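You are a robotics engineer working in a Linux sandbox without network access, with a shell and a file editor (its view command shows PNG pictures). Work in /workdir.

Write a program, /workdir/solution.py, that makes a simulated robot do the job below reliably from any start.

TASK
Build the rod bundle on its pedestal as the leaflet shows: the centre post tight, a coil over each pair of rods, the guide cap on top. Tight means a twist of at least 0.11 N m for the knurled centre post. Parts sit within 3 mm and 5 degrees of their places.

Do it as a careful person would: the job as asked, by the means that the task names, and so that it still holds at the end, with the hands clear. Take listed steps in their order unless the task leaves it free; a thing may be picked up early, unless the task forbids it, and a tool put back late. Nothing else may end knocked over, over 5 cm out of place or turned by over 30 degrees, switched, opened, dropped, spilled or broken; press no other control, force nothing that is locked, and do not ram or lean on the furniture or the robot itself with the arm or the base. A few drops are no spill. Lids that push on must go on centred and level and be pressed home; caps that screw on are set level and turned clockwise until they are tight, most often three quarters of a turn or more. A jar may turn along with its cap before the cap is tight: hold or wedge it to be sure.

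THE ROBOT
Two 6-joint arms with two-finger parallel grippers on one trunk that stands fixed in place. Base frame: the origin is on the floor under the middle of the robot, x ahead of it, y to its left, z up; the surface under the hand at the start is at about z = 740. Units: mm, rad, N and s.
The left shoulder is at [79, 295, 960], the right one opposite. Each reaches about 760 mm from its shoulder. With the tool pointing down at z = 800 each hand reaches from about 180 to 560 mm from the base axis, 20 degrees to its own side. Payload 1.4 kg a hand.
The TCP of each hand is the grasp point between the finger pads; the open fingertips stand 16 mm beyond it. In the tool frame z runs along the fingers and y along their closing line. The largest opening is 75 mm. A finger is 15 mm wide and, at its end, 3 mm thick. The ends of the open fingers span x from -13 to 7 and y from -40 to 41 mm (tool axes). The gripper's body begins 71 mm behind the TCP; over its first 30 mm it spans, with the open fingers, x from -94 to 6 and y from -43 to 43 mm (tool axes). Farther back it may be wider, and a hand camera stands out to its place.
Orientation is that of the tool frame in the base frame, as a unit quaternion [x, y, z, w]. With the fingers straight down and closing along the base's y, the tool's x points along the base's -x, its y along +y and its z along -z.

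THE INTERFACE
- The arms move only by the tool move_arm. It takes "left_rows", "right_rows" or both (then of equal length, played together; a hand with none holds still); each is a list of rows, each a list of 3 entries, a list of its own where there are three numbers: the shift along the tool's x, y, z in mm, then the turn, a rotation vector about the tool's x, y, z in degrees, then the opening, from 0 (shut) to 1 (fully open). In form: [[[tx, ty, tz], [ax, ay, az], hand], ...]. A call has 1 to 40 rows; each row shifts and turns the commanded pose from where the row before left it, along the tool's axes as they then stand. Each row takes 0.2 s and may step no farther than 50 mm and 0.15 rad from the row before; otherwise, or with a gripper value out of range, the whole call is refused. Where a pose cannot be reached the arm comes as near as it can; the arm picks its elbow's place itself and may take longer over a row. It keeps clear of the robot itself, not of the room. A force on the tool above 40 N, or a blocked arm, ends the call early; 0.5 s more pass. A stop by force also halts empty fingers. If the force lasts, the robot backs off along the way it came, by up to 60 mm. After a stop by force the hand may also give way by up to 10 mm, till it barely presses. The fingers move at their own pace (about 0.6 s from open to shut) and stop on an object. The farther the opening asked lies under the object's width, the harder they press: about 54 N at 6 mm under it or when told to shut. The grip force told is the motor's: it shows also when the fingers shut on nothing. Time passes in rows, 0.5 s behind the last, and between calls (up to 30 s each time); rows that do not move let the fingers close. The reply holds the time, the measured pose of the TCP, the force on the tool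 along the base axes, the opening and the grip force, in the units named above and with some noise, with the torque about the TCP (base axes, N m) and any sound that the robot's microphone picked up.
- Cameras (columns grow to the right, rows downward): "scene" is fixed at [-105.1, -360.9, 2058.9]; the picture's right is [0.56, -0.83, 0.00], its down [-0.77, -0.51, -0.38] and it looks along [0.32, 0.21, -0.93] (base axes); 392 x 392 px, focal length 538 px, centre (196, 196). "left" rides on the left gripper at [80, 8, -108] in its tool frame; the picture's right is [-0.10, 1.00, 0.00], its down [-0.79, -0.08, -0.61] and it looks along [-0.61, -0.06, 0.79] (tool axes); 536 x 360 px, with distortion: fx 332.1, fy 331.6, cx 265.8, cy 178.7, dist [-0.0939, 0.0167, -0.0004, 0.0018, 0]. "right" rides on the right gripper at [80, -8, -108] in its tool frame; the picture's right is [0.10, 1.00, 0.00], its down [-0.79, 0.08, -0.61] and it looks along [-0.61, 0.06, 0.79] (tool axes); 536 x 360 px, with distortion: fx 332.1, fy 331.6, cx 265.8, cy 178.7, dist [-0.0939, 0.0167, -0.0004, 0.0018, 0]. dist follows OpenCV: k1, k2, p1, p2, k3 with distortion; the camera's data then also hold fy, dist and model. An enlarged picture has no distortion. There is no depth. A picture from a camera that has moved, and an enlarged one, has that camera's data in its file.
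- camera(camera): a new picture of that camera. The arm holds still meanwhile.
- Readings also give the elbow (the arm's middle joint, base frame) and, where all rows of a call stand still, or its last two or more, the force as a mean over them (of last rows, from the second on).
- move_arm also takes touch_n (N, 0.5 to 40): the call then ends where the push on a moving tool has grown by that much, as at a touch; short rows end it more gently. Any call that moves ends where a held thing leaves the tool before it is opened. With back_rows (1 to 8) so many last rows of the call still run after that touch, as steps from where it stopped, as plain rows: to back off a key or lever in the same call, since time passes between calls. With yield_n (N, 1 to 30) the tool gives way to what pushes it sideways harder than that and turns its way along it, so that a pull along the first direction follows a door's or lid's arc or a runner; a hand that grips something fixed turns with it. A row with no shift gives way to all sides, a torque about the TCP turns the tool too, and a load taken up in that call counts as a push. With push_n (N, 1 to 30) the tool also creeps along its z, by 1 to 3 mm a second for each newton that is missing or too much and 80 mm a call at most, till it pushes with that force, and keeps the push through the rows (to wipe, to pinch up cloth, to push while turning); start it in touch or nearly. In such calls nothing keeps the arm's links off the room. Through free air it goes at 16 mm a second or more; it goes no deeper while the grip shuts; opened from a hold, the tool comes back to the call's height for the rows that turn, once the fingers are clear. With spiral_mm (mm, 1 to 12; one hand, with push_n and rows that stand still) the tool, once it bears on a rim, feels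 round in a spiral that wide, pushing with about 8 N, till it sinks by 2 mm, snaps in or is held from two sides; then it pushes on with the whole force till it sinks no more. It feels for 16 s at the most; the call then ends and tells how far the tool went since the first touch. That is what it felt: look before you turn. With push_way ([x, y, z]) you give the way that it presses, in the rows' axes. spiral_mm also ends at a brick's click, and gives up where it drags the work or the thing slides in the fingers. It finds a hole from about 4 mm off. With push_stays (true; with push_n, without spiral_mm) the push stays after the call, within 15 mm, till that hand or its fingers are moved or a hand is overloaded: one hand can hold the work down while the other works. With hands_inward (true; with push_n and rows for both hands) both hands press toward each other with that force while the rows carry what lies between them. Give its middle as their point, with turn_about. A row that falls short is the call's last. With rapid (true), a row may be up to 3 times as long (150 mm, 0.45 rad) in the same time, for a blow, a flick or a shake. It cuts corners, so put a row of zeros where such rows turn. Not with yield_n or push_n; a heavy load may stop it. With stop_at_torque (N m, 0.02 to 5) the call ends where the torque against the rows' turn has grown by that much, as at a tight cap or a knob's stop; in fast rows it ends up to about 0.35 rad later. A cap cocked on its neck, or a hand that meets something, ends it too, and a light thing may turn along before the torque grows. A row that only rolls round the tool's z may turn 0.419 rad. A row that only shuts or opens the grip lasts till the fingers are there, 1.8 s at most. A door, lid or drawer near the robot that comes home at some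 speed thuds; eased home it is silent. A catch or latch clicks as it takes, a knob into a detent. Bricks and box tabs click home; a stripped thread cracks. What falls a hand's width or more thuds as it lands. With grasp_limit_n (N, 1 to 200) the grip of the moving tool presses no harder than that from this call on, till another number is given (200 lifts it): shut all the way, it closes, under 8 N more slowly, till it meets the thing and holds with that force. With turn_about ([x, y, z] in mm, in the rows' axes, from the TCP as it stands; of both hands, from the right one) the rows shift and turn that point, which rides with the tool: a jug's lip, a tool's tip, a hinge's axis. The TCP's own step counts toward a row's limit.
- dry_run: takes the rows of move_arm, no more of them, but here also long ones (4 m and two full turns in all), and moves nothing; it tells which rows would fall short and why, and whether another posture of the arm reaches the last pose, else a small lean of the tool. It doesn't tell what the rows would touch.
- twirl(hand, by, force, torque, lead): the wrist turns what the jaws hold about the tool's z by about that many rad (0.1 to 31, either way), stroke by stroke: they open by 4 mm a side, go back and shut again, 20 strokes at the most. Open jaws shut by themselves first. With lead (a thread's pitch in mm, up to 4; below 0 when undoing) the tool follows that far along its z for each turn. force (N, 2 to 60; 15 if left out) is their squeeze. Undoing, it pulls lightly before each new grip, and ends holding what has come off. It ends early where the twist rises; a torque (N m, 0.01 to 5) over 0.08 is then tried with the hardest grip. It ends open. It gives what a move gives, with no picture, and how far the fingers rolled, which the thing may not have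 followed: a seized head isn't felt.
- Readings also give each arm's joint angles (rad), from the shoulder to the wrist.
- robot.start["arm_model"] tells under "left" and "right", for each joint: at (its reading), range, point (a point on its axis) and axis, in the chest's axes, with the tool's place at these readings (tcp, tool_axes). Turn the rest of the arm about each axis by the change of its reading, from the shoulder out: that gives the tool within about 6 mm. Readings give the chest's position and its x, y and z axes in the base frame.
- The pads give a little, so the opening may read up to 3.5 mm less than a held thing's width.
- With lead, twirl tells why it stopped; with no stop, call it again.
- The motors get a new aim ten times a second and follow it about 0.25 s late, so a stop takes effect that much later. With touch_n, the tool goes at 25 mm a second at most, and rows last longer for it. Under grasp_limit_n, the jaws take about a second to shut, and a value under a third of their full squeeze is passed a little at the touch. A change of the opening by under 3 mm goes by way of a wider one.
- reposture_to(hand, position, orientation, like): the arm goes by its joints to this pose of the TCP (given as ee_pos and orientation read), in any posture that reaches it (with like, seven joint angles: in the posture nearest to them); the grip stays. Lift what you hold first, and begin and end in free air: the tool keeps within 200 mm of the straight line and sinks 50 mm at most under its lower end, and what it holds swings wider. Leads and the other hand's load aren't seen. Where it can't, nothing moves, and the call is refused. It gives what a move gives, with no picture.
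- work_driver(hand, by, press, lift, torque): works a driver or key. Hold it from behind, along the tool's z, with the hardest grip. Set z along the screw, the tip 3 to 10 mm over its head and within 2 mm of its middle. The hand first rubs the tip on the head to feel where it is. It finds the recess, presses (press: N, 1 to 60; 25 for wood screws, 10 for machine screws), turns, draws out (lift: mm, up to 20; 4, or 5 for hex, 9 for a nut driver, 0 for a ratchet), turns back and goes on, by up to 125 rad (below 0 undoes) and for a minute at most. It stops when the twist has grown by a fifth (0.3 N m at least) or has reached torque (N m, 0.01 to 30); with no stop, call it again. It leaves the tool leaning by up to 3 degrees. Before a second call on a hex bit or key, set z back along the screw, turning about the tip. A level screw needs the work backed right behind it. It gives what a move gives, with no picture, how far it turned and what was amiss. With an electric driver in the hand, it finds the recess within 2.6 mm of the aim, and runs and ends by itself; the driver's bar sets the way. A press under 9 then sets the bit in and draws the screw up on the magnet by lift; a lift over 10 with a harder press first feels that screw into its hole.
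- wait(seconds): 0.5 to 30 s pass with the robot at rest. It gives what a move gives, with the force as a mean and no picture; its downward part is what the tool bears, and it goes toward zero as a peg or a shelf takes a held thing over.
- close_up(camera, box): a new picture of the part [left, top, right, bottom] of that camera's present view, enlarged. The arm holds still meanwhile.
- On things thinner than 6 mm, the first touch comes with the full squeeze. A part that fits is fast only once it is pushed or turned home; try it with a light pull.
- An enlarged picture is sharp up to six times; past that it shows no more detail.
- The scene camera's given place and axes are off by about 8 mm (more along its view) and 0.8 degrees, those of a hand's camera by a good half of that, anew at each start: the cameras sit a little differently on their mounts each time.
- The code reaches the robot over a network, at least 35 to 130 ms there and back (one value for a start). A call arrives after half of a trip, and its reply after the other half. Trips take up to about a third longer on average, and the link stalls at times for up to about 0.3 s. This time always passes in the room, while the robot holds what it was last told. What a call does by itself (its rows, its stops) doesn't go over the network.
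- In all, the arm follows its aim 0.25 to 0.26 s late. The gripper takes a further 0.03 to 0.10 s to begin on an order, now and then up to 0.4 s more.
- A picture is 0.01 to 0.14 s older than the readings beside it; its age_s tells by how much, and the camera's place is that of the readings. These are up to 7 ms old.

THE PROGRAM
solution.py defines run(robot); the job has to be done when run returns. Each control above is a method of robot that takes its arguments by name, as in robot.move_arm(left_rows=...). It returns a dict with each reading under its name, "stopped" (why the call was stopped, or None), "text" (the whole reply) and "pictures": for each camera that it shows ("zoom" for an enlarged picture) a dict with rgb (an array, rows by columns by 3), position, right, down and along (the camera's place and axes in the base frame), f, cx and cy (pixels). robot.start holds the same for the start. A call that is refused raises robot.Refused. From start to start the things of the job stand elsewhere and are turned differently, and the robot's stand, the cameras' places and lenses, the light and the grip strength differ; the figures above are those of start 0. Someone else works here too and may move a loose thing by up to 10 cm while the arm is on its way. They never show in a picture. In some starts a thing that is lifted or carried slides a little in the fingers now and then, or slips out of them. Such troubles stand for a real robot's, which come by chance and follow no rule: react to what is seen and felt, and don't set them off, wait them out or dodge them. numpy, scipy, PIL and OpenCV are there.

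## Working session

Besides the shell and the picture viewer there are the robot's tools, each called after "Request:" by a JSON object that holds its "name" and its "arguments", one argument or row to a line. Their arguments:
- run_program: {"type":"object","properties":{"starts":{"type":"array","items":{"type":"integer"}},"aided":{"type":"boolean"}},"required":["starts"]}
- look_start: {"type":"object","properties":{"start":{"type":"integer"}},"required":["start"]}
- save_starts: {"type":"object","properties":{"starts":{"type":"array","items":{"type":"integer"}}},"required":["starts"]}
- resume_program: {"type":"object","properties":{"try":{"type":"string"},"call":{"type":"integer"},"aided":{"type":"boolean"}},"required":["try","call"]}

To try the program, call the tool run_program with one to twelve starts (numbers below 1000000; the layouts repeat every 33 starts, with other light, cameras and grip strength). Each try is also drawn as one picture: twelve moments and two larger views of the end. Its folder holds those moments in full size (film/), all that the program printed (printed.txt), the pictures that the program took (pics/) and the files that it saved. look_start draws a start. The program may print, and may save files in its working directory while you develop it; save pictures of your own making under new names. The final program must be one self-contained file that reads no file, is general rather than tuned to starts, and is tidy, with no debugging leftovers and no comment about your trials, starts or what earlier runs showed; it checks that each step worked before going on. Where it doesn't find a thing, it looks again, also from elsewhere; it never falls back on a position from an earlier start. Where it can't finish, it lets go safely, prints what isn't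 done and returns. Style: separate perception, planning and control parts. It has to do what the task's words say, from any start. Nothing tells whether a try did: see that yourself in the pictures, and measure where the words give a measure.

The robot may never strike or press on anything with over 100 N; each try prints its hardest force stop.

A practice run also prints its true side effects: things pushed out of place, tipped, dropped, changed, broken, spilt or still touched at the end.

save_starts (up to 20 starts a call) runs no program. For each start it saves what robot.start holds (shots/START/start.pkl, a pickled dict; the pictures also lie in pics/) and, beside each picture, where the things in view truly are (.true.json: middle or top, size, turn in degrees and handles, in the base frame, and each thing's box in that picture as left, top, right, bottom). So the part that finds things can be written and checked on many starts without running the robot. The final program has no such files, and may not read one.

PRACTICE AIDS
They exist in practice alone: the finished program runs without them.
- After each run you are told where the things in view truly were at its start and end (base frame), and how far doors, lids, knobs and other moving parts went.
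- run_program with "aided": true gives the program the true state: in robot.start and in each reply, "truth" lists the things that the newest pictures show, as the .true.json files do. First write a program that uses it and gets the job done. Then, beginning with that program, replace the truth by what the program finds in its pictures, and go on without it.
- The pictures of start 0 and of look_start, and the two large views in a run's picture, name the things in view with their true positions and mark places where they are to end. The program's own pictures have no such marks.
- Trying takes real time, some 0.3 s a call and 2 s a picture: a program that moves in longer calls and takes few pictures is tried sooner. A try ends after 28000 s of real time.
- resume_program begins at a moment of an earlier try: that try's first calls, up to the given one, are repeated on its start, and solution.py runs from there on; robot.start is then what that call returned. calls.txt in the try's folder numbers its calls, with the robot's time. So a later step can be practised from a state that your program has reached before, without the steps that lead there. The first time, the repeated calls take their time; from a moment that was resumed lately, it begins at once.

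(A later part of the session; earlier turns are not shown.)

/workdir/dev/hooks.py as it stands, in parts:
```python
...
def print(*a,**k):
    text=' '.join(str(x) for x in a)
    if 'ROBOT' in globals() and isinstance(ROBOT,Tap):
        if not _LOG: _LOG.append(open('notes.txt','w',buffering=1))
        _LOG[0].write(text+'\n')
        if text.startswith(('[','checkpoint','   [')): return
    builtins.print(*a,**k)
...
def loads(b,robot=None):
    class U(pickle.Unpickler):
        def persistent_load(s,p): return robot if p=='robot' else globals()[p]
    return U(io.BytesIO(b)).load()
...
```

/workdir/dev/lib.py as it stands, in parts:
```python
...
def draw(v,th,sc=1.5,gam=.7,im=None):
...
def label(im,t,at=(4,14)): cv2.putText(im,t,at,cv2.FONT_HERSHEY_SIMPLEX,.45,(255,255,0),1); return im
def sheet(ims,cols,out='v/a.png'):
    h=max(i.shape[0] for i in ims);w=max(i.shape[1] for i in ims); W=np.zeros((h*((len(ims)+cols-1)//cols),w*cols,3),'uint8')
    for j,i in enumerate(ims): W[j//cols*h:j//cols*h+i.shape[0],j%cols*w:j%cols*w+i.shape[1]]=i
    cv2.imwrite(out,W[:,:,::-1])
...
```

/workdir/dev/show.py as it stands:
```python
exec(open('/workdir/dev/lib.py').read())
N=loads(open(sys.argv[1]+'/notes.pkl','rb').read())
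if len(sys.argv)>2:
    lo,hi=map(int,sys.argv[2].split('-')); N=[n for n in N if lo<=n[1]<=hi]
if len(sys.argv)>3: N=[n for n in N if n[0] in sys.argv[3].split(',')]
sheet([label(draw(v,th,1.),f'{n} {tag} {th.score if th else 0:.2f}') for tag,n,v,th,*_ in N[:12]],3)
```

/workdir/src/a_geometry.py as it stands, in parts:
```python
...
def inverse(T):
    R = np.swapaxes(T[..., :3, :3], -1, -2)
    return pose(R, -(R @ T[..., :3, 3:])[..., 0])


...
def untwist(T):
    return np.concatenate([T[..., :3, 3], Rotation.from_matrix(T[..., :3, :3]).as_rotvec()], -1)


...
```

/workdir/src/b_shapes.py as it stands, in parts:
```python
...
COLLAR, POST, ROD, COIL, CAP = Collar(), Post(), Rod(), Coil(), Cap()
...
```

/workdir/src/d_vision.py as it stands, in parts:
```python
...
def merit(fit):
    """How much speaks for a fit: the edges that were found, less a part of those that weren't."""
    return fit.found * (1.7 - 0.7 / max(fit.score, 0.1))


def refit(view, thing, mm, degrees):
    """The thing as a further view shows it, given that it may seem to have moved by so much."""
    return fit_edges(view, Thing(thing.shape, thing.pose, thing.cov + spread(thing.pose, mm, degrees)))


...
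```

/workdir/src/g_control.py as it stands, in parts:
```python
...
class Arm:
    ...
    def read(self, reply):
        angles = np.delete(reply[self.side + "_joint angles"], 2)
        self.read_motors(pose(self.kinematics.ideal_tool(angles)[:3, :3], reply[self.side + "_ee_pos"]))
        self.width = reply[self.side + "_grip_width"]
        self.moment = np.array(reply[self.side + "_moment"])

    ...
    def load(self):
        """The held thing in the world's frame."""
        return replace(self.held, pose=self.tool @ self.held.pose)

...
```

```bash
cd /workdir; cat src/c_robot.py; cat src/d_vision.py
```

```text
# =====================================================================================
# Model of the robot
# =====================================================================================
class Kinematics:
    """One arm: the ideal linkage that the readings follow, and the true one as calibrated."""

    SHOULDER, UPPER_ARM, FOREARM, WRIST, TCP = 20.0, 264.0, (-60.0, 0.0, 245.0), 74.0, (44.0, 0.0, 166.3)
    LOW = np.array([-2.58, -1.53, 0.36, -1.53, 0.04, -2.05])
    HIGH = np.array([3.01, 2.05, 3.05, 1.53, 3.10, 2.05])
    MASSES = ((1, 1.2, (0, 0, 132)), (2, 0.9, (-50, 0, 120)), (3, 0.45, (0, 0, 50)),
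              (4, 0.35, (0, 0, 20)), (5, 0.7, (10, 0, 70)))
    # Expected size of the errors: joint offsets, sag per N m, place of the base, place of the tool.
    ERROR_SIZE = np.r_[[2.5 * DEG] * 6, np.array([0.01, 0.15, 0.2, 0.6, 0.6, 0.6]) * DEG,
                       12, 4, 5, np.array([0.4, 1.2, 0.1]) * DEG, [1.5] * 3, [0.5 * DEG] * 3]

    def __init__(self, side):
        self.sign = 1.0 if side == "right" else -1.0
        self.base = np.array([60.0, -300.0 * self.sign, 960.0])
        self.errors = np.zeros(24)

    def links(self, q):
        """Frames of the six links and of the tool."""
        q = np.moveaxis(q, -1, 0)
        frames = [shift(self.base) @ turn("z", self.sign * q[0])]
        for offset, joint in (((self.SHOULDER, 0, 0), turn("y", q[1])),
                              ((0, 0, self.UPPER_ARM), turn("y", q[2])),
                              (self.FOREARM, turn("y", q[3])),
                              ((0, 0, self.WRIST), turn("x", self.sign * (q[4] - np.pi / 2))),
                              ((0, 0, 0), turn("z", self.sign * q[5])),
                              (self.TCP, np.eye(4))):
            frames.append(frames[-1] @ shift(offset) @ joint)
        return frames

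    def ideal_tool(self, q):
        return self.links(q)[-1]

    def ideal_joints(self, T):
        """Joint angles for a pose of the ideal linkage; out of reach, the elbow comes out straight."""
        wrist = T[..., :3, 3] - T[..., :3, :3] @ self.TCP - self.base
        swing = np.arctan2(wrist[..., 1], wrist[..., 0])
        R = turn("z", -swing) @ T
        pitch = (np.arctan2(R[..., 0, 2], R[..., 2, 2]) + 1) % (2 * np.pi) - 1
        lean = -np.arcsin(np.clip(R[..., 1, 2], -1, 1))
        roll = np.arctan2(R[..., 1, 0], R[..., 1, 1])
        x = np.hypot(wrist[..., 0], wrist[..., 1]) - self.SHOULDER - self.WRIST * np.sin(pitch)
        z = wrist[..., 2] - self.WRIST * np.cos(pitch)
        a, b = self.UPPER_ARM, np.linalg.norm(self.FOREARM)
        bend = np.arccos(np.clip((x * x + z * z - a * a - b * b) / (2 * a * b), -1, 1))
        shoulder = np.arctan2(x, z) - np.arctan2(b * np.sin(bend), a + b * np.cos(bend))
        elbow = bend + np.arctan2(-self.FOREARM[0], self.FOREARM[2])
        return np.stack([self.sign * swing, shoulder, elbow, pitch - shoulder - elbow,
                         np.pi / 2 + self.sign * lean, self.sign * roll], -1)

    def gravity_torque(self, q):
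        frames, torque = self.links(q), np.zeros(np.shape(q))
        for link, mass, centre in self.MASSES:
            place = frames[link][..., :3, :] @ np.r_[centre, 1]
            for joint, axis, sign in ((1, 1, 1), (2, 1, 1), (3, 1, 1), (4, 0, self.sign), (5, 2, self.sign)):
                if joint <= link:
                    moment = np.cross(place - frames[joint][..., :3, 3], -9.81e-3 * mass * UP)
                    torque[..., joint] += sign * (moment * frames[joint][..., :3, axis]).sum(-1)
        return torque

    def _ends(self):
        return turned_about(np.eye(4), twist(self.errors[12:18]), self.base), twist(self.errors[18:])

    def tool(self, q, torque=None):
        """Where the tool truly is at these readings."""
        torque = self.gravity_torque(q) if torque is None else torque
        base, tool = self._ends()
        return base @ self.ideal_tool(q + self.errors[:6] + self.errors[6:12] * torque) @ tool

    def joints(self, T):
        """The readings at which the tool truly is at T."""
        base, tool = self._ends()
        q = self.ideal_joints(inverse(base) @ T @ inverse(tool)) - self.errors[:6]
        return q - self.errors[6:12] * self.gravity_torque(q)

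    def margin(self, q):
        """How far the joints are from their limits and the elbow from being straight."""
        stretched = q[..., 2] + self.errors[2] - self.LOW[2]
        return np.minimum(np.minimum(q - self.LOW, self.HIGH - q).min(-1), stretched)


class Gripper:
    """The hand in the tool's frame: convex pieces for what it hides, spheres for what it may touch."""

    FULL = 75.0
    # Cuts through a finger: z, least x, greatest x, thickness.
    CUTS = np.array([(16, -3.7, 7, 2.85), (0, -17.8, 7.5, 5.35), (-12, -34, 7.5, 7.4), (-22, -51, 7.5, 11.5),
                     (-35, -94, 7.5, 16.5), (-58, -94, 7.5, 22)])

    def __init__(self, camera_place):
        finger = []
        for z in np.r_[16:-23:-3.8, -29:-59:-7]:
            low, high, thick = (np.interp(-z, -self.CUTS[:, 0], self.CUTS[:, k]) for k in (1, 2, 3))
            radius = min(thick / 2, 5.5)
            along = np.linspace(low + radius, high - radius, int((high - low) / max(3.5, 1.5 * radius)) + 1)
            finger += [(x, y, z, radius) for x in along for y in {radius, thick - radius}]
        self.finger = np.array(finger)
        body = [(x, y, z, 14) for x in np.linspace(-82, -5, 6) for y in np.linspace(-36, 36, 6) for z in (-72, -88)]
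        body += [(-44, 0, z, 33) for z in (-105, -130, -155)]
        body += [(*(camera_place + (4, 0, -6)), 23)]
        body += [(*p, 12) for p in np.linspace(camera_place + (0, 0, -12), (-10, 0, -110), 7)]
        self.body = np.array(body)

    def spheres(self, opening):
        finger = self.finger + (0, opening / 2, 0, 0)
        return np.vstack([finger, finger * (1, -1, 1, 1), self.body])

    def pieces(self, opening):
        pieces = [np.array([(x, y, z) for x in (-95, 8) for y in (-50, 50) for z in (-56, -95)])]
        for side in (1, -1):
            for cuts in zip(self.CUTS, self.CUTS[1:]):
                pieces.append(np.array([(x, side * (opening / 2 + y), z) for z, low, high, thick in cuts
                                        for x in (low, high) for y in (0, thick)]))
        return pieces


def arm_spheres(kinematics, q):
    """Spheres around the forearm and the wrist, for each row of joint angles."""
    frames = kinematics.links(q)
    along = [(2, (-60, 0, z), 40) for z in (0, 60, 120, 180, 245)] + [(3, (0, 0, 35), 42), (4, (0, 0, 0), 42)]
    centres = np.stack([frames[link][..., :3, :] @ np.r_[p, 1] for link, p, _ in along], -2)
    radii = np.broadcast_to([[r] for *_, r in along], centres.shape[:-1] + (1,))
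    return np.concatenate([centres, radii], -1)


# =====================================================================================
# Perception: pictures and the fitting of shapes to them
# =====================================================================================
def camera_pose(picture):
    axes = np.array([picture["right"], picture["down"], picture["along"]]).T
    return pose(Rotation.from_matrix(axes).as_matrix(), picture["position"])


class View:
    """An undistorted picture, the pose of its camera, which pixels are hidden, and what may hide more."""

    blockers = ()
    exact = False  # whether the camera's pose was put right by things in the picture

    def __init__(self, picture, camera):
        self.image = cv2.GaussianBlur(picture["rgb"].astype(np.float32), (0, 0), 0.8)
        self.focal, self.centre = picture["f"], np.array([picture["cx"], picture["cy"]]) - 0.5
        self.camera = camera
        self.hidden = np.zeros(self.image.shape[:2], np.uint8)

    @property
    def eye(self):
        return self.camera[:3, 3]

    def project(self, P):
        local = apply(inverse(self.camera), P)
        return local[..., :2] / np.maximum(local[..., 2:], 1) * self.focal + self.centre

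    def rays(self, pixels):
        flat = (np.asarray(pixels, float) - self.centre) / self.focal
        return unit(np.concatenate([flat, np.ones(flat.shape[:-1] + (1,))], -1)) @ self.camera[:3, :3].T

    def at_height(self, pixels, z):
        rays = self.rays(pixels)
        return self.eye + rays * (z - self.eye[2]) / np.minimum(rays[..., 2:], -1e-3)

    def scale(self, point):
        """Pixels per mm at a point."""
        return self.focal / max(apply(inverse(self.camera), point)[2], 1)

    def silhouette(self, pieces):
        mask = np.zeros_like(self.hidden)
        for piece in pieces:
            outline = cv2.convexHull(np.int32(np.clip(self.project(piece), -2e4, 2e4) * 16))
            cv2.fillConvexPoly(mask, outline, 1, shift=4)
        return mask

    def without(self, pieces, border=2):
        """The same view, with what these convex pieces cover counted as hidden."""
        other = copy(self)
        other.hidden = self.hidden | cv2.dilate(self.silhouette(pieces), np.ones((2 * border + 1,) * 2, np.uint8))
        return other

    def among(self, things):
        """The same view, with these things hiding whatever lies behind or within them."""
        other = copy(self)
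        other.blockers = things
        return other

    def patch(self, layer, point, mm, pixels):
        """A small square view around a point, and a layer of this picture as it lies in that view."""
        other, factor = copy(self), pixels / (mm * self.scale(point))
        offset = pixels / 2 - self.project(point) * factor
        other.focal, other.centre = self.focal * factor, self.centre * factor + offset
        other.hidden = np.zeros((pixels, pixels), np.uint8)
        smooth = cv2.GaussianBlur(np.float32(layer), (0, 0), 0.4 / factor)
        return other, cv2.warpAffine(smooth, np.c_[np.eye(2) * factor, offset], (pixels, pixels))

    def lookup(self, layer, pixels, outside=0):
        x, y = np.moveaxis(np.rint(pixels).astype(int), -1, 0)
        rows, columns = layer.shape
        inside = (x > 2) & (x < columns - 3) & (y > 2) & (y < rows - 3)
        return np.where(inside, layer[y.clip(0, rows - 1), x.clip(0, columns - 1)], outside)

    def shows(self, P):
        return self.lookup(self.hidden, self.project(P), 1) == 0


def visible_edges(view, shape, T):
    eye = apply(inverse(T), view.eye)
    edges = shape.edges(eye)
    edges = edges[view.shows(apply(T, edges[:, :3]))]
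    steps = np.r_[0.7, 1.5, 2.5, 4, 6, 8:60:3.0][:, None]
    toward_eye = edges[:, None, :3] + unit(eye - edges[:, :3])[:, None] * steps
    edges = edges[(shape.distance(toward_eye) > -0.12).all(1)]
    steps = np.arange(2, 150, 4.0)
    P = apply(T, edges[:, :3])
    toward_eye, free = P[:, None] + unit(view.eye - P)[:, None] * steps[:, None], np.ones(len(P), bool)
    for thing in view.blockers if len(P) else ():
        if distance(toward_eye[::4, ::2], thing.middle).min() < thing.shape.size / 2 + 10:
            free &= (thing.distance(toward_eye) > np.minimum(0.1 * steps - 0.7, 1.5)).all(1)
    return edges[free]


def match_edges(view, T, edges, window, shadowed=False):
    """Seeks each edge along its normal in the picture; gives the place, the normal and a weight.

    A shadowed thing is told from green or blue ground by its hue alone."""
    pixels = view.project(apply(T, edges[:, :3]))
    normal = unit((edges[:, 3:6] @ (inverse(view.camera) @ T)[:3, :3].T)[:, :2])
    offsets = np.arange(-window - 1, window + 1.01, 0.5)
    across = pixels[:, None] + normal[:, None] * offsets[:, None]
    along = normal[:, None, ::-1] * (-1.5, 1.5)
    profile = sum(cv2.remap(view.image, np.float32(across + k * along), None, cv2.INTER_CUBIC,
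                            borderMode=cv2.BORDER_REPLICATE) for k in (-1, 0, 1)) / 3
    slope, offsets = profile[:, 2:] - profile[:, :-2], offsets[1:-1]
    strength = np.linalg.norm(slope, axis=2) / 1.7
    if shadowed:
        hue = 100 * np.log(np.maximum(profile[..., 1], 5) / np.maximum(profile[..., 0], 5))
        strength = np.where(hue.max(1, keepdims=True) > 12, hue[:, 2:] - hue[:, :-2], strength)
    strength = np.where(edges[:, 6:].any(1)[:, None], np.einsum("nkc,nc->nk", slope, edges[:, 6:]), strength)
    before, middle, after = strength[:, :-2], strength[:, 1:-1], strength[:, 2:]
    peaks = np.where((middle >= after) & (middle > before), np.maximum(middle, 0), 0)
    best = np.arange(len(edges)), np.argmax(np.sqrt(peaks) * np.exp(-0.5 * (offsets[1:-1] / window) ** 2), 1)
    refinement = 0.25 * (before - after)[best] / np.minimum((before - 2 * middle + after)[best], -1e-6)
    found = pixels + normal * (offsets[1:-1][best[1]] + refinement.clip(-0.5, 0.5))[:, None]
    return found, normal, np.where(peaks[best] > 1.2, np.minimum(peaks[best] / 4, 1), 0)


def fit_edges(view, thing):
    """The thing as this view shows it: its edges fitted to the picture, under its pose as a prior.

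    A seventh unknown takes up the blur that makes all outlines look a little wider or narrower."""
    shape, T, swell = thing.shape, thing.pose, 0.0
    scale = view.scale(apply(T, shape.middle))
    prior = np.zeros((7, 7))
    prior[:6, :6], prior[6, 6] = np.linalg.inv(thing.cov), (0.25 + shape.blur * scale) ** -2
    doubt = np.sqrt(np.trace(thing.cov[:3, :3]) / 3 + np.trace(thing.cov[3:, 3:]) / 3 * (shape.size / 4) ** 2)
    widest = np.clip(2 * doubt * scale, 4, np.clip(shape.size * scale / 12, 4, 22))
    for window in np.r_[np.geomspace(widest, 2, 3 + int(widest / 5)), 2]:
        edges = visible_edges(view, shape, T)
        if len(edges) < 12:
            return Thing(shape, thing.pose, thing.cov)
        found, normal, weight = match_edges(view, T, edges, window, shape is ROD and T[2, 2] < 0.6)
        for tolerance in np.maximum(window / np.array([1, 1.75, 2.5]), 0.8):
            to_camera = inverse(view.camera) @ T
            P = apply(to_camera, edges[:, :3])
            error = ((found - view.project(apply(T, edges[:, :3]))) * normal).sum(1) - swell
            slope = np.c_[normal, -(normal * P[:, :2]).sum(1) / P[:, 2]] * view.focal / P[:, 2:] @ to_camera[:3, :3]
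            J = np.c_[slope, np.cross(edges[:, :3], slope), np.ones(len(P))]
            w = weight / (1 + (error / tolerance) ** 2) ** 2 / tolerance ** 2
            information = J.T @ (J * w[:, None]) + prior
            so_far = np.r_[untwist(inverse(thing.pose) @ T), swell]
            step = np.linalg.solve(information, J.T @ (w * error) - prior @ so_far)
            T, swell = T @ twist(step[:6]), swell + step[6]
    met = (weight > 0.3) & (abs(error) < 1.2)
    return Thing(shape, T, np.linalg.inv(information)[:6, :6], float(met.mean()), int(met.sum()))


def merit(fit):
    """How much speaks for a fit: the edges that were found, less a part of those that weren't."""
    return fit.found * (1.7 - 0.7 / max(fit.score, 0.1))


def refit(view, thing, mm, degrees):
    """The thing as a further view shows it, given that it may seem to have moved by so much."""
    return fit_edges(view, Thing(thing.shape, thing.pose, thing.cov + spread(thing.pose, mm, degrees)))


def refit_nearby(view, thing, mm, degrees):
    """The same; where the fit is poor, the thing is also sought a little aside."""
    best = refit(view, thing, mm, degrees)
    if best.score < 0.75:
        fits = [refit(view, replace(thing, pose=shift(aside) @ thing.pose), mm, degrees)
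                for aside in np.vstack([circle(3.5, (0, 0, 0), 6), circle(7, (0, 0, 0), 10)])]
        best = max([best] + fits, key=lambda fit: merit(fit) - distance(fit.middle, thing.middle))
    return best
```

```bash
cd /workdir; for d in runs/04[0-3]_* runs/03[3-9]_*; do f=$d/notes.txt; [ -f $f ] || f=$d/printed.txt; echo "== $d"; grep -v " see: \| tip: \|arrived" $f | awk '/grasp: .* post /{p=1} /stroke:/{p=0} p' | grep "grasp\|place\|peck\|more\|miss\|Setb" | cut -c1-110 | head -7; done 2>/dev/null | awk '/^==/{h=$0;next}{if(h){print h;h=""};print}' | head -150
```

```text
== runs/040_start102
[80 133s] grasp: left cost 4.9 w 22/46 pitch 0 h 17 post [225.7 104.  770.6] tilt 0.3 sc 0.86/104
[88 146s] place: post [389.5  36.1 830.9] 0 2.13
[91 154s] peck: [ 1.1  0.8 -7.8] [-3.2  1.7  2.2]
== runs/040_start107
[77 126s] grasp: right cost 3.0 w 22/46 pitch 10 h 17 post [ 455.2 -342.6  768.4] tilt 0.4 sc 0.92/101
[85 137s] place: post [377.5  45.3 830.9] 0 1.56
[88 144s] peck: [ 4.   0.5 -1.6] [3.8 4.8 7.3]
[89 144s] miss: [ 4.4 -0.9 -0. ] 0.41 False False
[90 147s] peck: [ 0.3  1.5 -7.1] [-0.1 -1.1  2.6]
== runs/040_start111
[75 117s] grasp: right cost 2.9 w 22/46 pitch 20 h 17 post [ 529.6 -126.6  770.8] tilt 0.3 sc 0.88/63
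[84 128s] place: post [429.9 -11.5 831.2] 0 1.46
[87 134s] peck: [-1.6 -0.8 -1.8] [2.1 3.3 7.6]
[88 134s] miss: [-1.5 -0.4 -0. ] -0.16 False False
[89 136s] peck: [-0.1  0.4 -7.4] [2.2 2.1 3.9]
== runs/041_start101
[150 238s] grasp: right cost 2.4 w 22/46 pitch 10 h 17 post [ 450.  -201.6  777.5] tilt 0.3 sc 0.94/107
[158 250s] place: post [381.8 -65.2 830.7] 0 1.31
[161 256s] peck: [ 0.3  0.9 -7. ] [1.  0.9 4.4]
== runs/041_start103
[127 215s] grasp: right cost 2.9 w 22/46 pitch 10 h 17 post [ 241.  -423.5  770.3] tilt 0.5 sc 0.95/110
[135 230s] place: post [373.6 -61.9 830.8] 0 1.29
[138 237s] peck: [-1.3  0.4 -7.3] [ 1.5  3.  -0.1]
== runs/041_start107
[75 124s] grasp: right cost 2.9 w 22/46 pitch 10 h 17 post [ 455.  -341.7  769.2] tilt 0.4 sc 0.91/101
[83 135s] place: post [377.1  45.1 831. ] 0 1.59
[86 142s] peck: [ 0.5  2.3 -8.4] [3.  2.5 3.8]
== runs/041_start119
[82 132s] grasp: right cost 2.9 w 22/46 pitch 20 h 17 post [ 360.5 -222.   769.8] tilt 0.2 sc 0.95/111
[90 144s] place: post [ 485.7 -104.2  831. ] 0 1.49
[93 149s] peck: [ 0.9  1.1 -8.9] [4.5 2.  4. ]
== runs/041_start123
[75 122s] grasp: right cost 2.6 w 22/46 pitch 20 h 17 post [ 478.5 -156.7  777.8] tilt 0.1 sc 0.95/107
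[87 136s] place: post [433.7  -5.5 831. ] 0 1.42
[90 142s] peck: [-0.1 -0.  -7. ] [2.8 1.8 5.9]
== runs/042_start101
[74 115s] grasp: right cost 2.3 w 22/46 pitch 10 h 17 post [ 451.8 -203.   777.8] tilt 0.2 sc 0.94/105
[83 127s] place: post [382.8 -66.3 830.7] 0 1.33
[86 132s] peck: [ 0.5 -1.2 -0.8] [1.9 1.8 6.5]
[87 132s] miss: [ 0.3 -2.4 -0. ] 0.08 False False
[88 135s] peck: [ 1.   0.5 -6.4] [2.1 1.3 3.6]
== runs/042_start104
[75 121s] grasp: right cost 2.5 w 22/46 pitch 10 h 17 post [ 528.1 -262.   776.5] tilt 1.4 sc 0.95/87
[83 133s] place: post [ 477.6 -109.   830.9] 0 1.54
[86 138s] peck: [ 0.8 -2.2 -1.1] [-4.8 -2.5  2.4]
[87 138s] miss: [ 1.6 -4.7 -0. ] 0.81 False False
[88 140s] peck: [ 1.2  0.3 -4.7] [0.7 0.7 1. ]
[89 141s] more: [ 0.6  0.3 -6.2] [4.4 2.7 4.2]
== runs/042_start105
[77 117s] grasp: right cost 2.9 w 22/46 pitch 20 h 17 post [300.9 -94.7 770.2] tilt 0.7 sc 0.90/108
[85 128s] place: post [ 481.2 -109.9  831. ] 0 1.50
[88 134s] peck: [ 0.8 -0.3 -8. ] [-1.7 -1.1  3.9]
== runs/042_start106
[77 121s] grasp: right cost 2.3 w 22/46 pitch 10 h 17 post [ 305.3 -354.3  776.2] tilt 0.5 sc 0.98/108
[85 131s] place: post [ 371.1 -118.1  830.9] 0 1.24
[88 137s] peck: [ 0.1 -0.1 -3.4] [-2.9 -1.9  4.7]
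[89 138s] more: [ 0.2  0.1 -3.8] [ 1.1 -0.5  8.2]
[90 138s] miss: [-0.5  0.1 -0. ] 0.03 False False
[91 140s] peck: [ 1.7  1.  -4.1] [1.5 1.6 0.9]
[92 141s] more: [ 2.3  1.3 -8.7] [1.7 1.1 4.8]
== runs/042_start109
[76 126s] grasp: right cost 2.8 w 22/46 pitch 10 h 17 post [ 261.6 -472.8  768.1] tilt 0.1 sc 0.91/101
[84 136s] place: post [ 431.9 -155.3  830.9] 0 1.31
[87 143s] peck: [-0.5  0.6 -8.4] [-2.5 -0.7  2.3]
== runs/042_start127
[78 128s] grasp: right cost 2.3 w 22/46 pitch 10 h 17 post [ 396.  -386.4  777.8] tilt 0.6 sc 0.96/89
[89 141s] place: post [383.7 -63.1 830.9] 0 1.30
[92 147s] peck: [ 0.  -0.1 -1.4] [0.2 0.  3.8]
[93 147s] miss: [-0.5 -1.3 -0. ] 0.25 False False
[94 150s] peck: [ 1.1  1.6 -4. ] [2.8 2.5 0.1]
[95 150s] more: [ 1.2  1.5 -7.1] [ 0.9 -0.1  3.2]
== runs/042_start128
[74 125s] grasp: right cost 3.6 w 22/46 pitch 10 h 17 post [ 231.4 -114.1  770. ] tilt 0.2 sc 0.87/107
[82 142s] place: post [382.  -11.  831.1] 0 1.39
[85 148s] peck: [ 0.6  0.5 -7.8] [3.6 2.1 3.4]
== runs/042_start131
[80 143s] grasp: right cost 2.4 w 22/46 pitch 10 h 17 post [ 383.6 -477.7  771.6] tilt 0.6 sc 0.92/102
[89 155s] place: post [ 378.8 -106.5  831.1] 0 1.29
[92 162s] peck: [-0.   0.7 -2.8] [0.6 0.5 1.1]
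[93 163s] more: [-0.1  0.7 -8.3] [ 0.1 -0.3  1.9]
== runs/043_start100
[83 123s] grasp: right cost 2.9 w 22/46 pitch 20 h 17 post [ 581.6 -327.2  770.4] tilt 0.4 sc 0.90/104
[94 136s] place: post [428.9  41.6 830.9] 0 1.49
[97 142s] peck: [ 0.9 -0.3 -1.4] [-2.1 -0.5  3.2]
[98 142s] miss: [ 2.2 -1.9 -0. ] 0.55 False False
[99 145s] peck: [ 0.7  0.4 -6. ] [2.8 2.7 2.1]
== runs/043_start110
[74 118s] grasp: right cost 3.5 w 22/46 pitch 20 h 17 post [ 592.4 -281.9  770.8] tilt 0.1 sc 0.93/104
[82 130s] place: post [429.6 -10.3 831. ] 0 1.47
[85 137s] peck: [-2.8 -0.2 -2.1] [-2.2 -1.5  1.7]
[86 137s] miss: [-2.6  0.6 -0. ] -0.28 False False
[87 140s] peck: [-0.2 -0.2 -6.4] [2.6 2.3 1.2]
== runs/043_start112
[76 118s] grasp: right cost 2.6 w 22/46 pitch 10 h 17 post [ 296.6 -365.2  769.9] tilt 0.4 sc 0.90/109
[84 129s] place: post [ 423.8 -108.8  831. ] 0 1.33
[87 136s] peck: [ 0.4  0.9 -8.7] [-0.7  0.5  0.8]
== runs/043_start113
[77 128s] grasp: right cost 3.8 w 22/46 pitch 20 h 17 post [ 300.8 -238.6  767.4] tilt 0.3 sc 0.90/110
[85 139s] place: post [428.7  -2.1 831.1] 0 1.49
[88 145s] peck: [ 3.1 -1.6 -1.7] [3.9 3.4 5.8]
[89 145s] miss: [ 3.5 -1.8 -0. ] 0.31 False False
[90 147s] peck: [ 0.8 -2.5 -1.6] [4.1 3.4 5. ]
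[91 147s] miss: [ 0.1 -1.6 -0. ] 0.15 False False
[92 149s] peck: [-2.8  1.3 -0.3] [3.4 1.2 4.1]
== runs/043_start114
[75 128s] grasp: right cost 2.3 w 22/46 pitch 10 h 17 post [ 463.  -194.7  778.1] tilt 1.2 sc 0.89/98
[87 143s] place: post [370.  -12.3 831. ] 0 1.25
[90 149s] peck: [-0.3  1.8 -6.3] [-1.   0.1  2.6]
== runs/043_start118
[79 128s] grasp: right cost 2.7 w 22/46 pitch 10 h 17 post [ 351.2 -233.7  770. ] tilt 0.3 sc 0.88/101
[87 137s] place: post [ 477.5 -107.1  831. ] 0 1.52
[90 144s] peck: [-0.8  0.4 -2.4] [-0.5 -0.4  4. ]
[91 144s] miss: [-1. -0. -0.] 0.03 False False
[92 146s] peck: [ 0.7  0.3 -7.8] [0.9 1.3 1.3]
== runs/043_start121
[81 136s] grasp: left cost 2.9 w 22/46 pitch 10 h 17 post [ 296.3 -150.   770. ] tilt 0.5 sc 0.91/107
[93 150s] place: post [420.6  -5.8 830.9] 0 1.47
[96 156s] peck: [ 0.4 -0.9 -6.9] [-3.7  3.1  0.2]
== runs/043_start122
[75 125s] grasp: right cost 2.6 w 22/46 pitch 20 h 17 post [ 446.8 -286.2  776.9] tilt 0.2 sc 0.89/93
[84 136s] place: post [486.2 -68.5 831. ] 0 1.48
[87 142s] peck: [ 1.5  1.3 -7.9] [3.7 2.9 2.6]
== runs/043_start125
[79 121s] grasp: left cost 7.5 w 10/34 pitch 30 h 45 post [587.5  30.7 771.6] tilt 1.7 sc 0.90/49
Setback: the fingers missed the post
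[90 142s] grasp: right cost 8.5 w 10/34 pitch 40 h 45 post [591.1  33.2 772.3] tilt 0.3 sc 0.96/49
Setback: the fingers missed the post
[103 166s] grasp: left cost 8.7 w 10/34 pitch 40 h 45 post [589.5  31.7 769.7] tilt 0.4 sc 0.90/49
Setback: the fingers missed the post
[114 180s] grasp: left cost 9.0 w 10/34 pitch 40 h 45 post [590.9  30.5 769.4] tilt 1.5 sc 0.94/49
== runs/043_start126
[79 123s] grasp: right cost 2.3 w 22/46 pitch 10 h 17 post [ 321.8 -305.6  777.2] tilt 0.2 sc 0.94/106
[88 135s] place: post [ 377.2 -169.8  830.7] 0 1.26
[91 142s] peck: [-0.3  0.3 -6.7] [-0.6 -0.3  1.5]
== runs/043_start130
[79 134s] grasp: right cost 2.9 w 22/46 pitch 10 h 17 post [ 416.8 -408.5  769.5] tilt 0.2 sc 0.96/96
[91 148s] place: post [471.7 -59.  830.9] 0 1.58
[94 155s] peck: [ 3.8  0.8 -0.7] [1.  1.1 3.8]
[95 155s] miss: [ 4.5 -1.2 -0. ] 0.33 False False
[96 158s] peck: [-0.9 -1.2 -0.1] [5.6 3.5 6.5]
[97 158s] miss: [-1.6 -2.3 -0. ] 0.05 False False
[98 160s] peck: [ 1.9  2.6 -0.1] [1.4 0.8 5.6]
== runs/043_start99
[77 131s] grasp: right cost 14.9 w 22/32 pitch 70 h 15 post [ 410.1 -161.7  762.7] tilt 61.9 sc 0.99/80
[85 150s] place: post [370.  -66.6 830.8] 0 10.12
[88 161s] peck: [-0.4 -0.3 -5.2] [-0.6  0.7  4.9]
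Setback: the post isn't in its place
Setback: the post had to be pushed clear
Setback: the post had to be pushed clear
```

```bash
cd /workdir; python dev/show.py runs/043_start99 77-111 above,held,see,inspect1,inspect2
```

```text
(no output)
```

View /workdir/v/a.png

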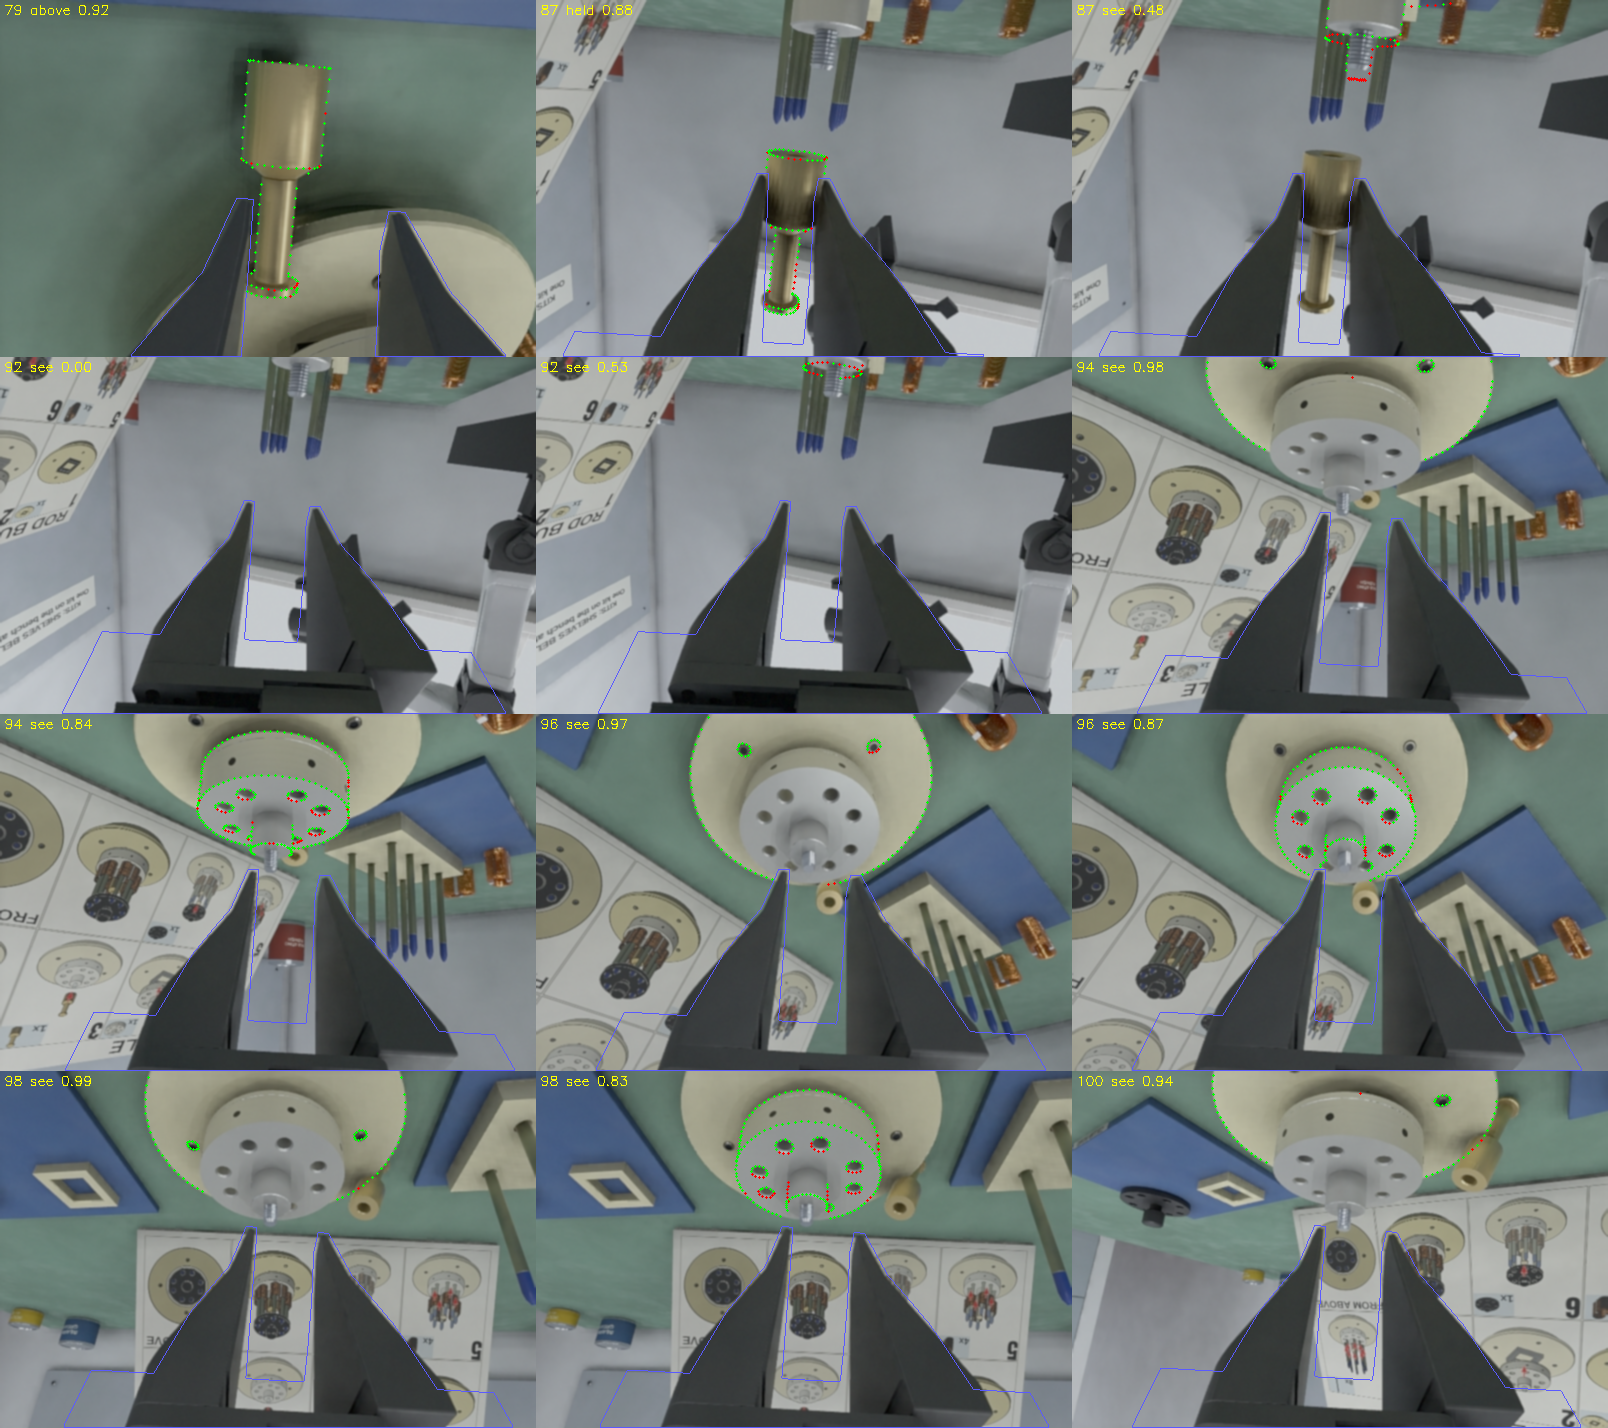

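View /workdir/runs/043_start99/../../start0/pics/000_scene.png

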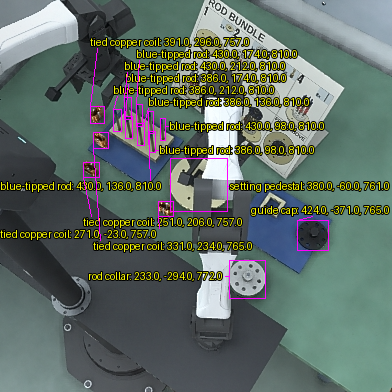

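```bash
cd /workdir; grep "stock\|calibrated" runs/043_start99/notes.txt | cut -c1-150; python - <<'E'
import pickle,json,glob
start,log=pickle.load(open('runs/043_start99/log.pkl','rb'))
def post(t): return [x for x in t if 'post' in str(x.get('name',x))]
print(post(start['truth']) if isinstance(start['truth'],list) else start['truth'].keys())
last=None
for i,(n,k,r) in enumerate(log[:95]):
    if 'truth' in r:
        p=post(r['truth'])
        if p and str(p[0].get('middle',p[0]))!=last: print(i+1,p); last=str(p[0].get('middle',p[0]))
E
for s in $(seq 0 32); do python - <<E
import json,glob
out=set()
for f in glob.glob('/workdir/shots/$s/pics/*.true.json'):
    d=json.load(open(f)); d=d if isinstance(d,list) else d.get('things',d)
    for x in d:
        if 'post' in x['name']: out.add(str({k:v for k,v in x.items() if k not in('box','name','handles')}))
print($s,out)
E
done 2>&1 | cut -c1-150
```

```text
[38 61s] calibrated: right 10 pedestal [370.8 -65.7 756. ] tilt 0.0 sc 0.98/0
[53 87s] calibrated: left 17 pedestal [370.5 -66.6 756. ] tilt 0.0 sc 1.00/0
[53 87s] stock: pedestal [370.5 -66.6 756. ] tilt 0.0 sc 1.00/0
[53 87s] stock: leaflet [632.3 -50.3 873.4] tilt 0.0 sc 0.00/0
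[53 87s] stock: collar [ 217.9 -297.1  774.7] tilt 1.3 sc 0.92/279
[53 87s] stock: post [ 407.6 -161.9  766.9] tilt 60.3 sc 0.87/80
[53 87s] stock: cap [ 405.3 -378.2  764.9] tilt 0.3 sc 0.86/228
[53 87s] stock: coil [388.4 291.8 760.7] tilt 1.2 sc 0.98/59
[53 87s] stock: coil [330.2 231.3 762.7] tilt 1.0 sc 0.99/75
[53 87s] stock: coil [263.4 -28.2 760.3] tilt 2.6 sc 1.00/60
[53 87s] stock: coil [248.9 198.4 760.8] tilt 1.7 sc 1.00/60
[53 87s] stock: rack [405.4 148.4 756.6] tilt 0.1 sc 1.00/83
[{'name': 'knurled centre post', 'centre': [421.0, -153.0, 765.0], 'size': [22.0, 22.0, 64.0], 'yaw': -65.0, 'tilt': 61, 'foot_top_z': [738.0, 792.0]}]
1 [{'name': 'knurled centre post', 'centre': [421.0, -153.0, 765.0], 'size': [22.0, 22.0, 64.0], 'yaw': -65.0, 'tilt': 61, 'foot_top_z': [738.0, 792.0]}]
72 [{'name': 'knurled centre post', 'centre': [421.0, -153.0, 765.0], 'size': [22.0, 22.0, 64.0], 'yaw': -66.0, 'tilt': 61, 'foot_top_z': [738.0, 792.0]}]
83 [{'name': 'knurled centre post', 'centre': [421.0, -153.0, 765.0], 'size': [22.0, 22.0, 64.0], 'yaw': -67.0, 'tilt': 61, 'foot_top_z': [738.0, 792.0]}]
85 [{'name': 'knurled centre post', 'centre': [419.0, -154.0, 805.0], 'size': [22.0, 22.0, 64.0], 'yaw': -66.0, 'tilt': 62, 'foot_top_z': [778.0, 832.0]}]
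86 [{'name': 'knurled centre post', 'centre': [385.0, -57.0, 900.0], 'size': [22.0, 22.0, 64.0], 'yaw': -109.0, 'tilt': 1, 'foot_top_z': [868.0, 932.0]}]
88 [{'name': 'knurled centre post', 'centre': [382.0, -59.0, 870.0], 'size': [22.0, 22.0, 64.0], 'yaw': -109.0, 'tilt': 1, 'foot_top_z': [838.0, 902.0]}]
89 [{'name': 'knurled centre post', 'centre': [382.0, -59.0, 870.0], 'size': [22.0, 22.0, 64.0], 'yaw': -109.0, 'tilt': 2, 'foot_top_z': [838.0, 902.0]}]
90 [{'name': 'knurled centre post', 'centre': [420.0, -7.0, 798.0], 'size': [22.0, 22.0, 64.0], 'yaw': 51.0, 'tilt': 136, 'foot_top_z': [767.0, 829.0]}]
91 [{'name': 'knurled centre post', 'centre': [429.0, 11.0, 772.0], 'size': [22.0, 22.0, 64.0], 'yaw': 63.0, 'tilt': 154, 'foot_top_z': [737.0, 807.0]}]
0 {"{'centre': [421.0, -153.0, 765.0], 'size': [22.0, 22.0, 64.0], 'yaw': -65.0, 'tilt': 61, 'foot_top_z': [738.0, 792.0]}"}
1 {"{'centre': [582.0, -325.0, 772.0], 'size': [22.0, 22.0, 64.0], 'yaw': 42.0, 'tilt': 0, 'foot_top_z': [740.0, 804.0]}"}
2 {"{'centre': [448.0, -196.0, 780.0], 'size': [22.0, 22.0, 64.0], 'yaw': 152.0, 'tilt': 0, 'foot_top_z': [748.0, 812.0]}"}
3 {"{'centre': [215.0, 108.0, 772.0], 'size': [22.0, 22.0, 64.0], 'yaw': -113.0, 'tilt': 0, 'foot_top_z': [740.0, 804.0]}"}
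4 {"{'centre': [249.0, -420.0, 772.0], 'size': [22.0, 22.0, 64.0], 'yaw': 93.0, 'tilt': 0, 'foot_top_z': [740.0, 804.0]}"}
5 {"{'centre': [529.0, -269.0, 780.0], 'size': [22.0, 22.0, 64.0], 'yaw': -103.0, 'tilt': 0, 'foot_top_z': [748.0, 812.0]}"}
6 {"{'centre': [298.0, -95.0, 772.0], 'size': [22.0, 22.0, 64.0], 'yaw': 71.0, 'tilt': 0, 'foot_top_z': [740.0, 804.0]}"}
7 {"{'centre': [316.0, -347.0, 780.0], 'size': [22.0, 22.0, 64.0], 'yaw': 167.0, 'tilt': 0, 'foot_top_z': [748.0, 812.0]}"}
8 {"{'centre': [452.0, -344.0, 772.0], 'size': [22.0, 22.0, 64.0], 'yaw': 172.0, 'tilt': 0, 'foot_top_z': [740.0, 804.0]}"}
9 {"{'centre': [462.0, -159.0, 780.0], 'size': [22.0, 22.0, 64.0], 'yaw': 156.0, 'tilt': 0, 'foot_top_z': [748.0, 812.0]}"}
10 {"{'centre': [259.0, -478.0, 772.0], 'size': [22.0, 22.0, 64.0], 'yaw': -77.0, 'tilt': 0, 'foot_top_z': [740.0, 804.0]}"}
11 {"{'centre': [592.0, -283.0, 772.0], 'size': [22.0, 22.0, 64.0], 'yaw': 132.0, 'tilt': 0, 'foot_top_z': [740.0, 804.0]}"}
12 {"{'centre': [528.0, -125.0, 772.0], 'size': [22.0, 22.0, 64.0], 'yaw': 124.0, 'tilt': 0, 'foot_top_z': [740.0, 804.0]}"}
13 {"{'centre': [302.0, -367.0, 772.0], 'size': [22.0, 22.0, 64.0], 'yaw': -95.0, 'tilt': 0, 'foot_top_z': [740.0, 804.0]}"}
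14 {"{'centre': [298.0, -245.0, 772.0], 'size': [22.0, 22.0, 64.0], 'yaw': -151.0, 'tilt': 0, 'foot_top_z': [740.0, 804.0]}"}
15 {"{'centre': [473.0, -191.0, 780.0], 'size': [22.0, 22.0, 64.0], 'yaw': 147.0, 'tilt': 0, 'foot_top_z': [748.0, 812.0]}"}
16 {"{'centre': [358.0, -258.0, 780.0], 'size': [22.0, 22.0, 64.0], 'yaw': -103.0, 'tilt': 0, 'foot_top_z': [748.0, 812.0]}"}
17 {"{'centre': [565.0, -327.0, 764.0], 'size': [22.0, 22.0, 64.0], 'yaw': 88.0, 'tilt': 64, 'foot_top_z': [738.0, 789.0]}"}
18 {"{'centre': [303.0, -19.0, 772.0], 'size': [22.0, 22.0, 64.0], 'yaw': 95.0, 'tilt': 0, 'foot_top_z': [740.0, 804.0]}"}
19 {"{'centre': [351.0, -236.0, 772.0], 'size': [22.0, 22.0, 64.0], 'yaw': -30.0, 'tilt': 0, 'foot_top_z': [740.0, 804.0]}"}
20 {"{'centre': [351.0, -227.0, 772.0], 'size': [22.0, 22.0, 64.0], 'yaw': 117.0, 'tilt': 0, 'foot_top_z': [740.0, 804.0]}"}
21 {"{'centre': [508.0, -154.0, 766.0], 'size': [22.0, 22.0, 64.0], 'yaw': -19.0, 'tilt': 58, 'foot_top_z': [736.0, 796.0]}"}
22 {"{'centre': [303.0, -153.0, 772.0], 'size': [22.0, 22.0, 64.0], 'yaw': 157.0, 'tilt': 0, 'foot_top_z': [740.0, 804.0]}"}
23 {"{'centre': [441.0, -279.0, 780.0], 'size': [22.0, 22.0, 64.0], 'yaw': 92.0, 'tilt': 0, 'foot_top_z': [748.0, 812.0]}"}
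24 {"{'centre': [473.0, -161.0, 780.0], 'size': [22.0, 22.0, 64.0], 'yaw': 177.0, 'tilt': 0, 'foot_top_z': [748.0, 812.0]}"}
25 {"{'centre': [485.0, -399.0, 780.0], 'size': [22.0, 22.0, 64.0], 'yaw': -100.0, 'tilt': 0, 'foot_top_z': [748.0, 812.0]}"}
26 {"{'centre': [588.0, 37.0, 772.0], 'size': [22.0, 22.0, 64.0], 'yaw': -92.0, 'tilt': 0, 'foot_top_z': [740.0, 804.0]}"}
27 {"{'centre': [327.0, -298.0, 780.0], 'size': [22.0, 22.0, 64.0], 'yaw': 38.0, 'tilt': 0, 'foot_top_z': [748.0, 812.0]}"}
28 {"{'centre': [395.0, -382.0, 780.0], 'size': [22.0, 22.0, 64.0], 'yaw': -31.0, 'tilt': 0, 'foot_top_z': [748.0, 812.0]}"}
29 {"{'centre': [229.0, -114.0, 772.0], 'size': [22.0, 22.0, 64.0], 'yaw': -81.0, 'tilt': 0, 'foot_top_z': [740.0, 804.0]}"}
30 {"{'centre': [367.0, -480.0, 772.0], 'size': [22.0, 22.0, 64.0], 'yaw': 15.0, 'tilt': 0, 'foot_top_z': [740.0, 804.0]}"}
31 {"{'centre': [422.0, -409.0, 772.0], 'size': [22.0, 22.0, 64.0], 'yaw': -142.0, 'tilt': 0, 'foot_top_z': [740.0, 804.0]}"}
32 {"{'centre': [378.0, -481.0, 772.0], 'size': [22.0, 22.0, 64.0], 'yaw': -36.0, 'tilt': 0, 'foot_top_z': [740.0, 804.0]}"}
```

```bash
cd /workdir; cat > dev/q46.py <<'E'
exec(open('/workdir/dev/lib.py').read())
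N=loads(open('runs/043_start99/notes.pkl','rb').read())
ims=[]
for tag,n,v,th,extra in N:
    if tag=='see' and n in(87,92) and th.shape is COLLAR:
        prior=extra[0][0]
        for mm in (1.5,3,4,6):
            f=refit(v,prior,mm,0.5); print(n,mm,f.score,f.found,merit(f),untwist(inverse(prior.pose)@f.pose)*[1,1,1,57,57,57], np.sqrt(np.diag(f.cov))[:3])
            ims.append(label(draw(v,f,1.),f'{n} {mm} {f.score:.2f}'))
sheet(ims[:6],3)
E
python dev/q46.py
for d in runs/04[0-3]_*; do f=$d/notes.txt; [ -f $f ] || f=$d/printed.txt; echo -n "$d "; awk '/place: post/{p=1} /confirm:/{p=0} p' $f | grep "see: collar" | grep -o "sc [0-9./]*" | tr '\n' ' '; echo; done
```

```text
87 1.5 0.43661971830985913 31 2.9999999999999973 [-1.72  0.03 -0.04  0.02 -0.18  0.  ] [0.2  1.13 0.19]
87 3 0.8709677419354839 54 48.4 [-2.01 -1.44 -3.28  0.58 -0.07  0.01] [0.18 0.91 0.15]
87 4 0.8709677419354839 54 48.4 [-2.03 -1.56 -3.27  0.58 -0.07  0.01] [0.18 0.93 0.15]
87 6 0.8571428571428571 54 47.699999999999996 [-1.28  7.39 -4.69  0.33 -0.24  0.  ] [0.18 1.2  0.2 ]
92 1.5 0.5 16 4.800000000000001 [ 0.15  0.13 -0.08  0.05  0.03  0.  ] [0.33 1.31 0.33]
92 3 0.8695652173913043 20 17.9 [-1.45  0.83 -2.66  0.22  0.06  0.  ] [0.37 2.05 0.49]
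92 4 0.8695652173913043 20 17.9 [-1.4   1.1  -2.73  0.22  0.06  0.  ] [0.4  2.31 0.55]
92 6 0.8695652173913043 20 17.9 [-1.31  1.69 -2.85  0.23  0.07  0.  ] [0.44 2.55 0.61]
runs/040_start102 sc 0.97/225 sc 0.91/205 
runs/040_start107 sc 0.89/228 sc 0.88/165 sc 0.89/173 
runs/040_start111 sc 0.87/191 sc 0.86/143 sc 0.82/165 
runs/041_start101 sc 0.90/235 sc 0.91/202 
runs/041_start103 sc 0.88/215 sc 0.90/171 
runs/041_start107 sc 0.89/226 sc 0.89/174 
runs/041_start119 sc 0.91/211 sc 0.88/164 
runs/041_start123 sc 0.90/186 sc 0.87/163 
runs/041_start127 
runs/042_start101 sc 0.94/242 sc 0.91/168 sc 0.90/199 
runs/042_start104 sc 0.93/239 sc 0.93/164 sc 0.89/201 
runs/042_start105 sc 0.85/197 sc 0.84/153 
runs/042_start106 sc 0.90/227 sc 0.93/169 sc 0.88/178 
runs/042_start109 sc 0.93/227 sc 0.86/185 
runs/042_start127 sc 0.90/228 sc 0.93/169 sc 0.91/176 
runs/042_start128 sc 0.83/212 sc 0.88/191 
runs/042_start131 sc 0.84/192 sc 0.85/172 
runs/043_start100 sc 0.88/211 sc 0.84/146 sc 0.81/145 
runs/043_start110 sc 0.89/209 sc 0.87/141 sc 0.90/169 
runs/043_start112 sc 0.87/219 sc 0.86/173 
runs/043_start113 sc 0.91/205 sc 0.86/145 sc 0.89/146 sc 0.89/147 sc 0.93/137 
runs/043_start114 sc 0.86/219 sc 0.89/202 
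runs/043_start118 sc 0.83/200 sc 0.89/159 sc 0.87/170 
runs/043_start121 sc 0.87/218 sc 0.86/162 
runs/043_start122 sc 0.87/191 sc 0.82/146 
runs/043_start125 
runs/043_start126 sc 0.91/231 sc 0.88/189 
runs/043_start130 sc 0.94/234 sc 0.91/176 sc 0.91/166 sc 0.92/175 sc 0.90/195 
runs/043_start99 sc 0.48/34 sc 0.53/17 
```

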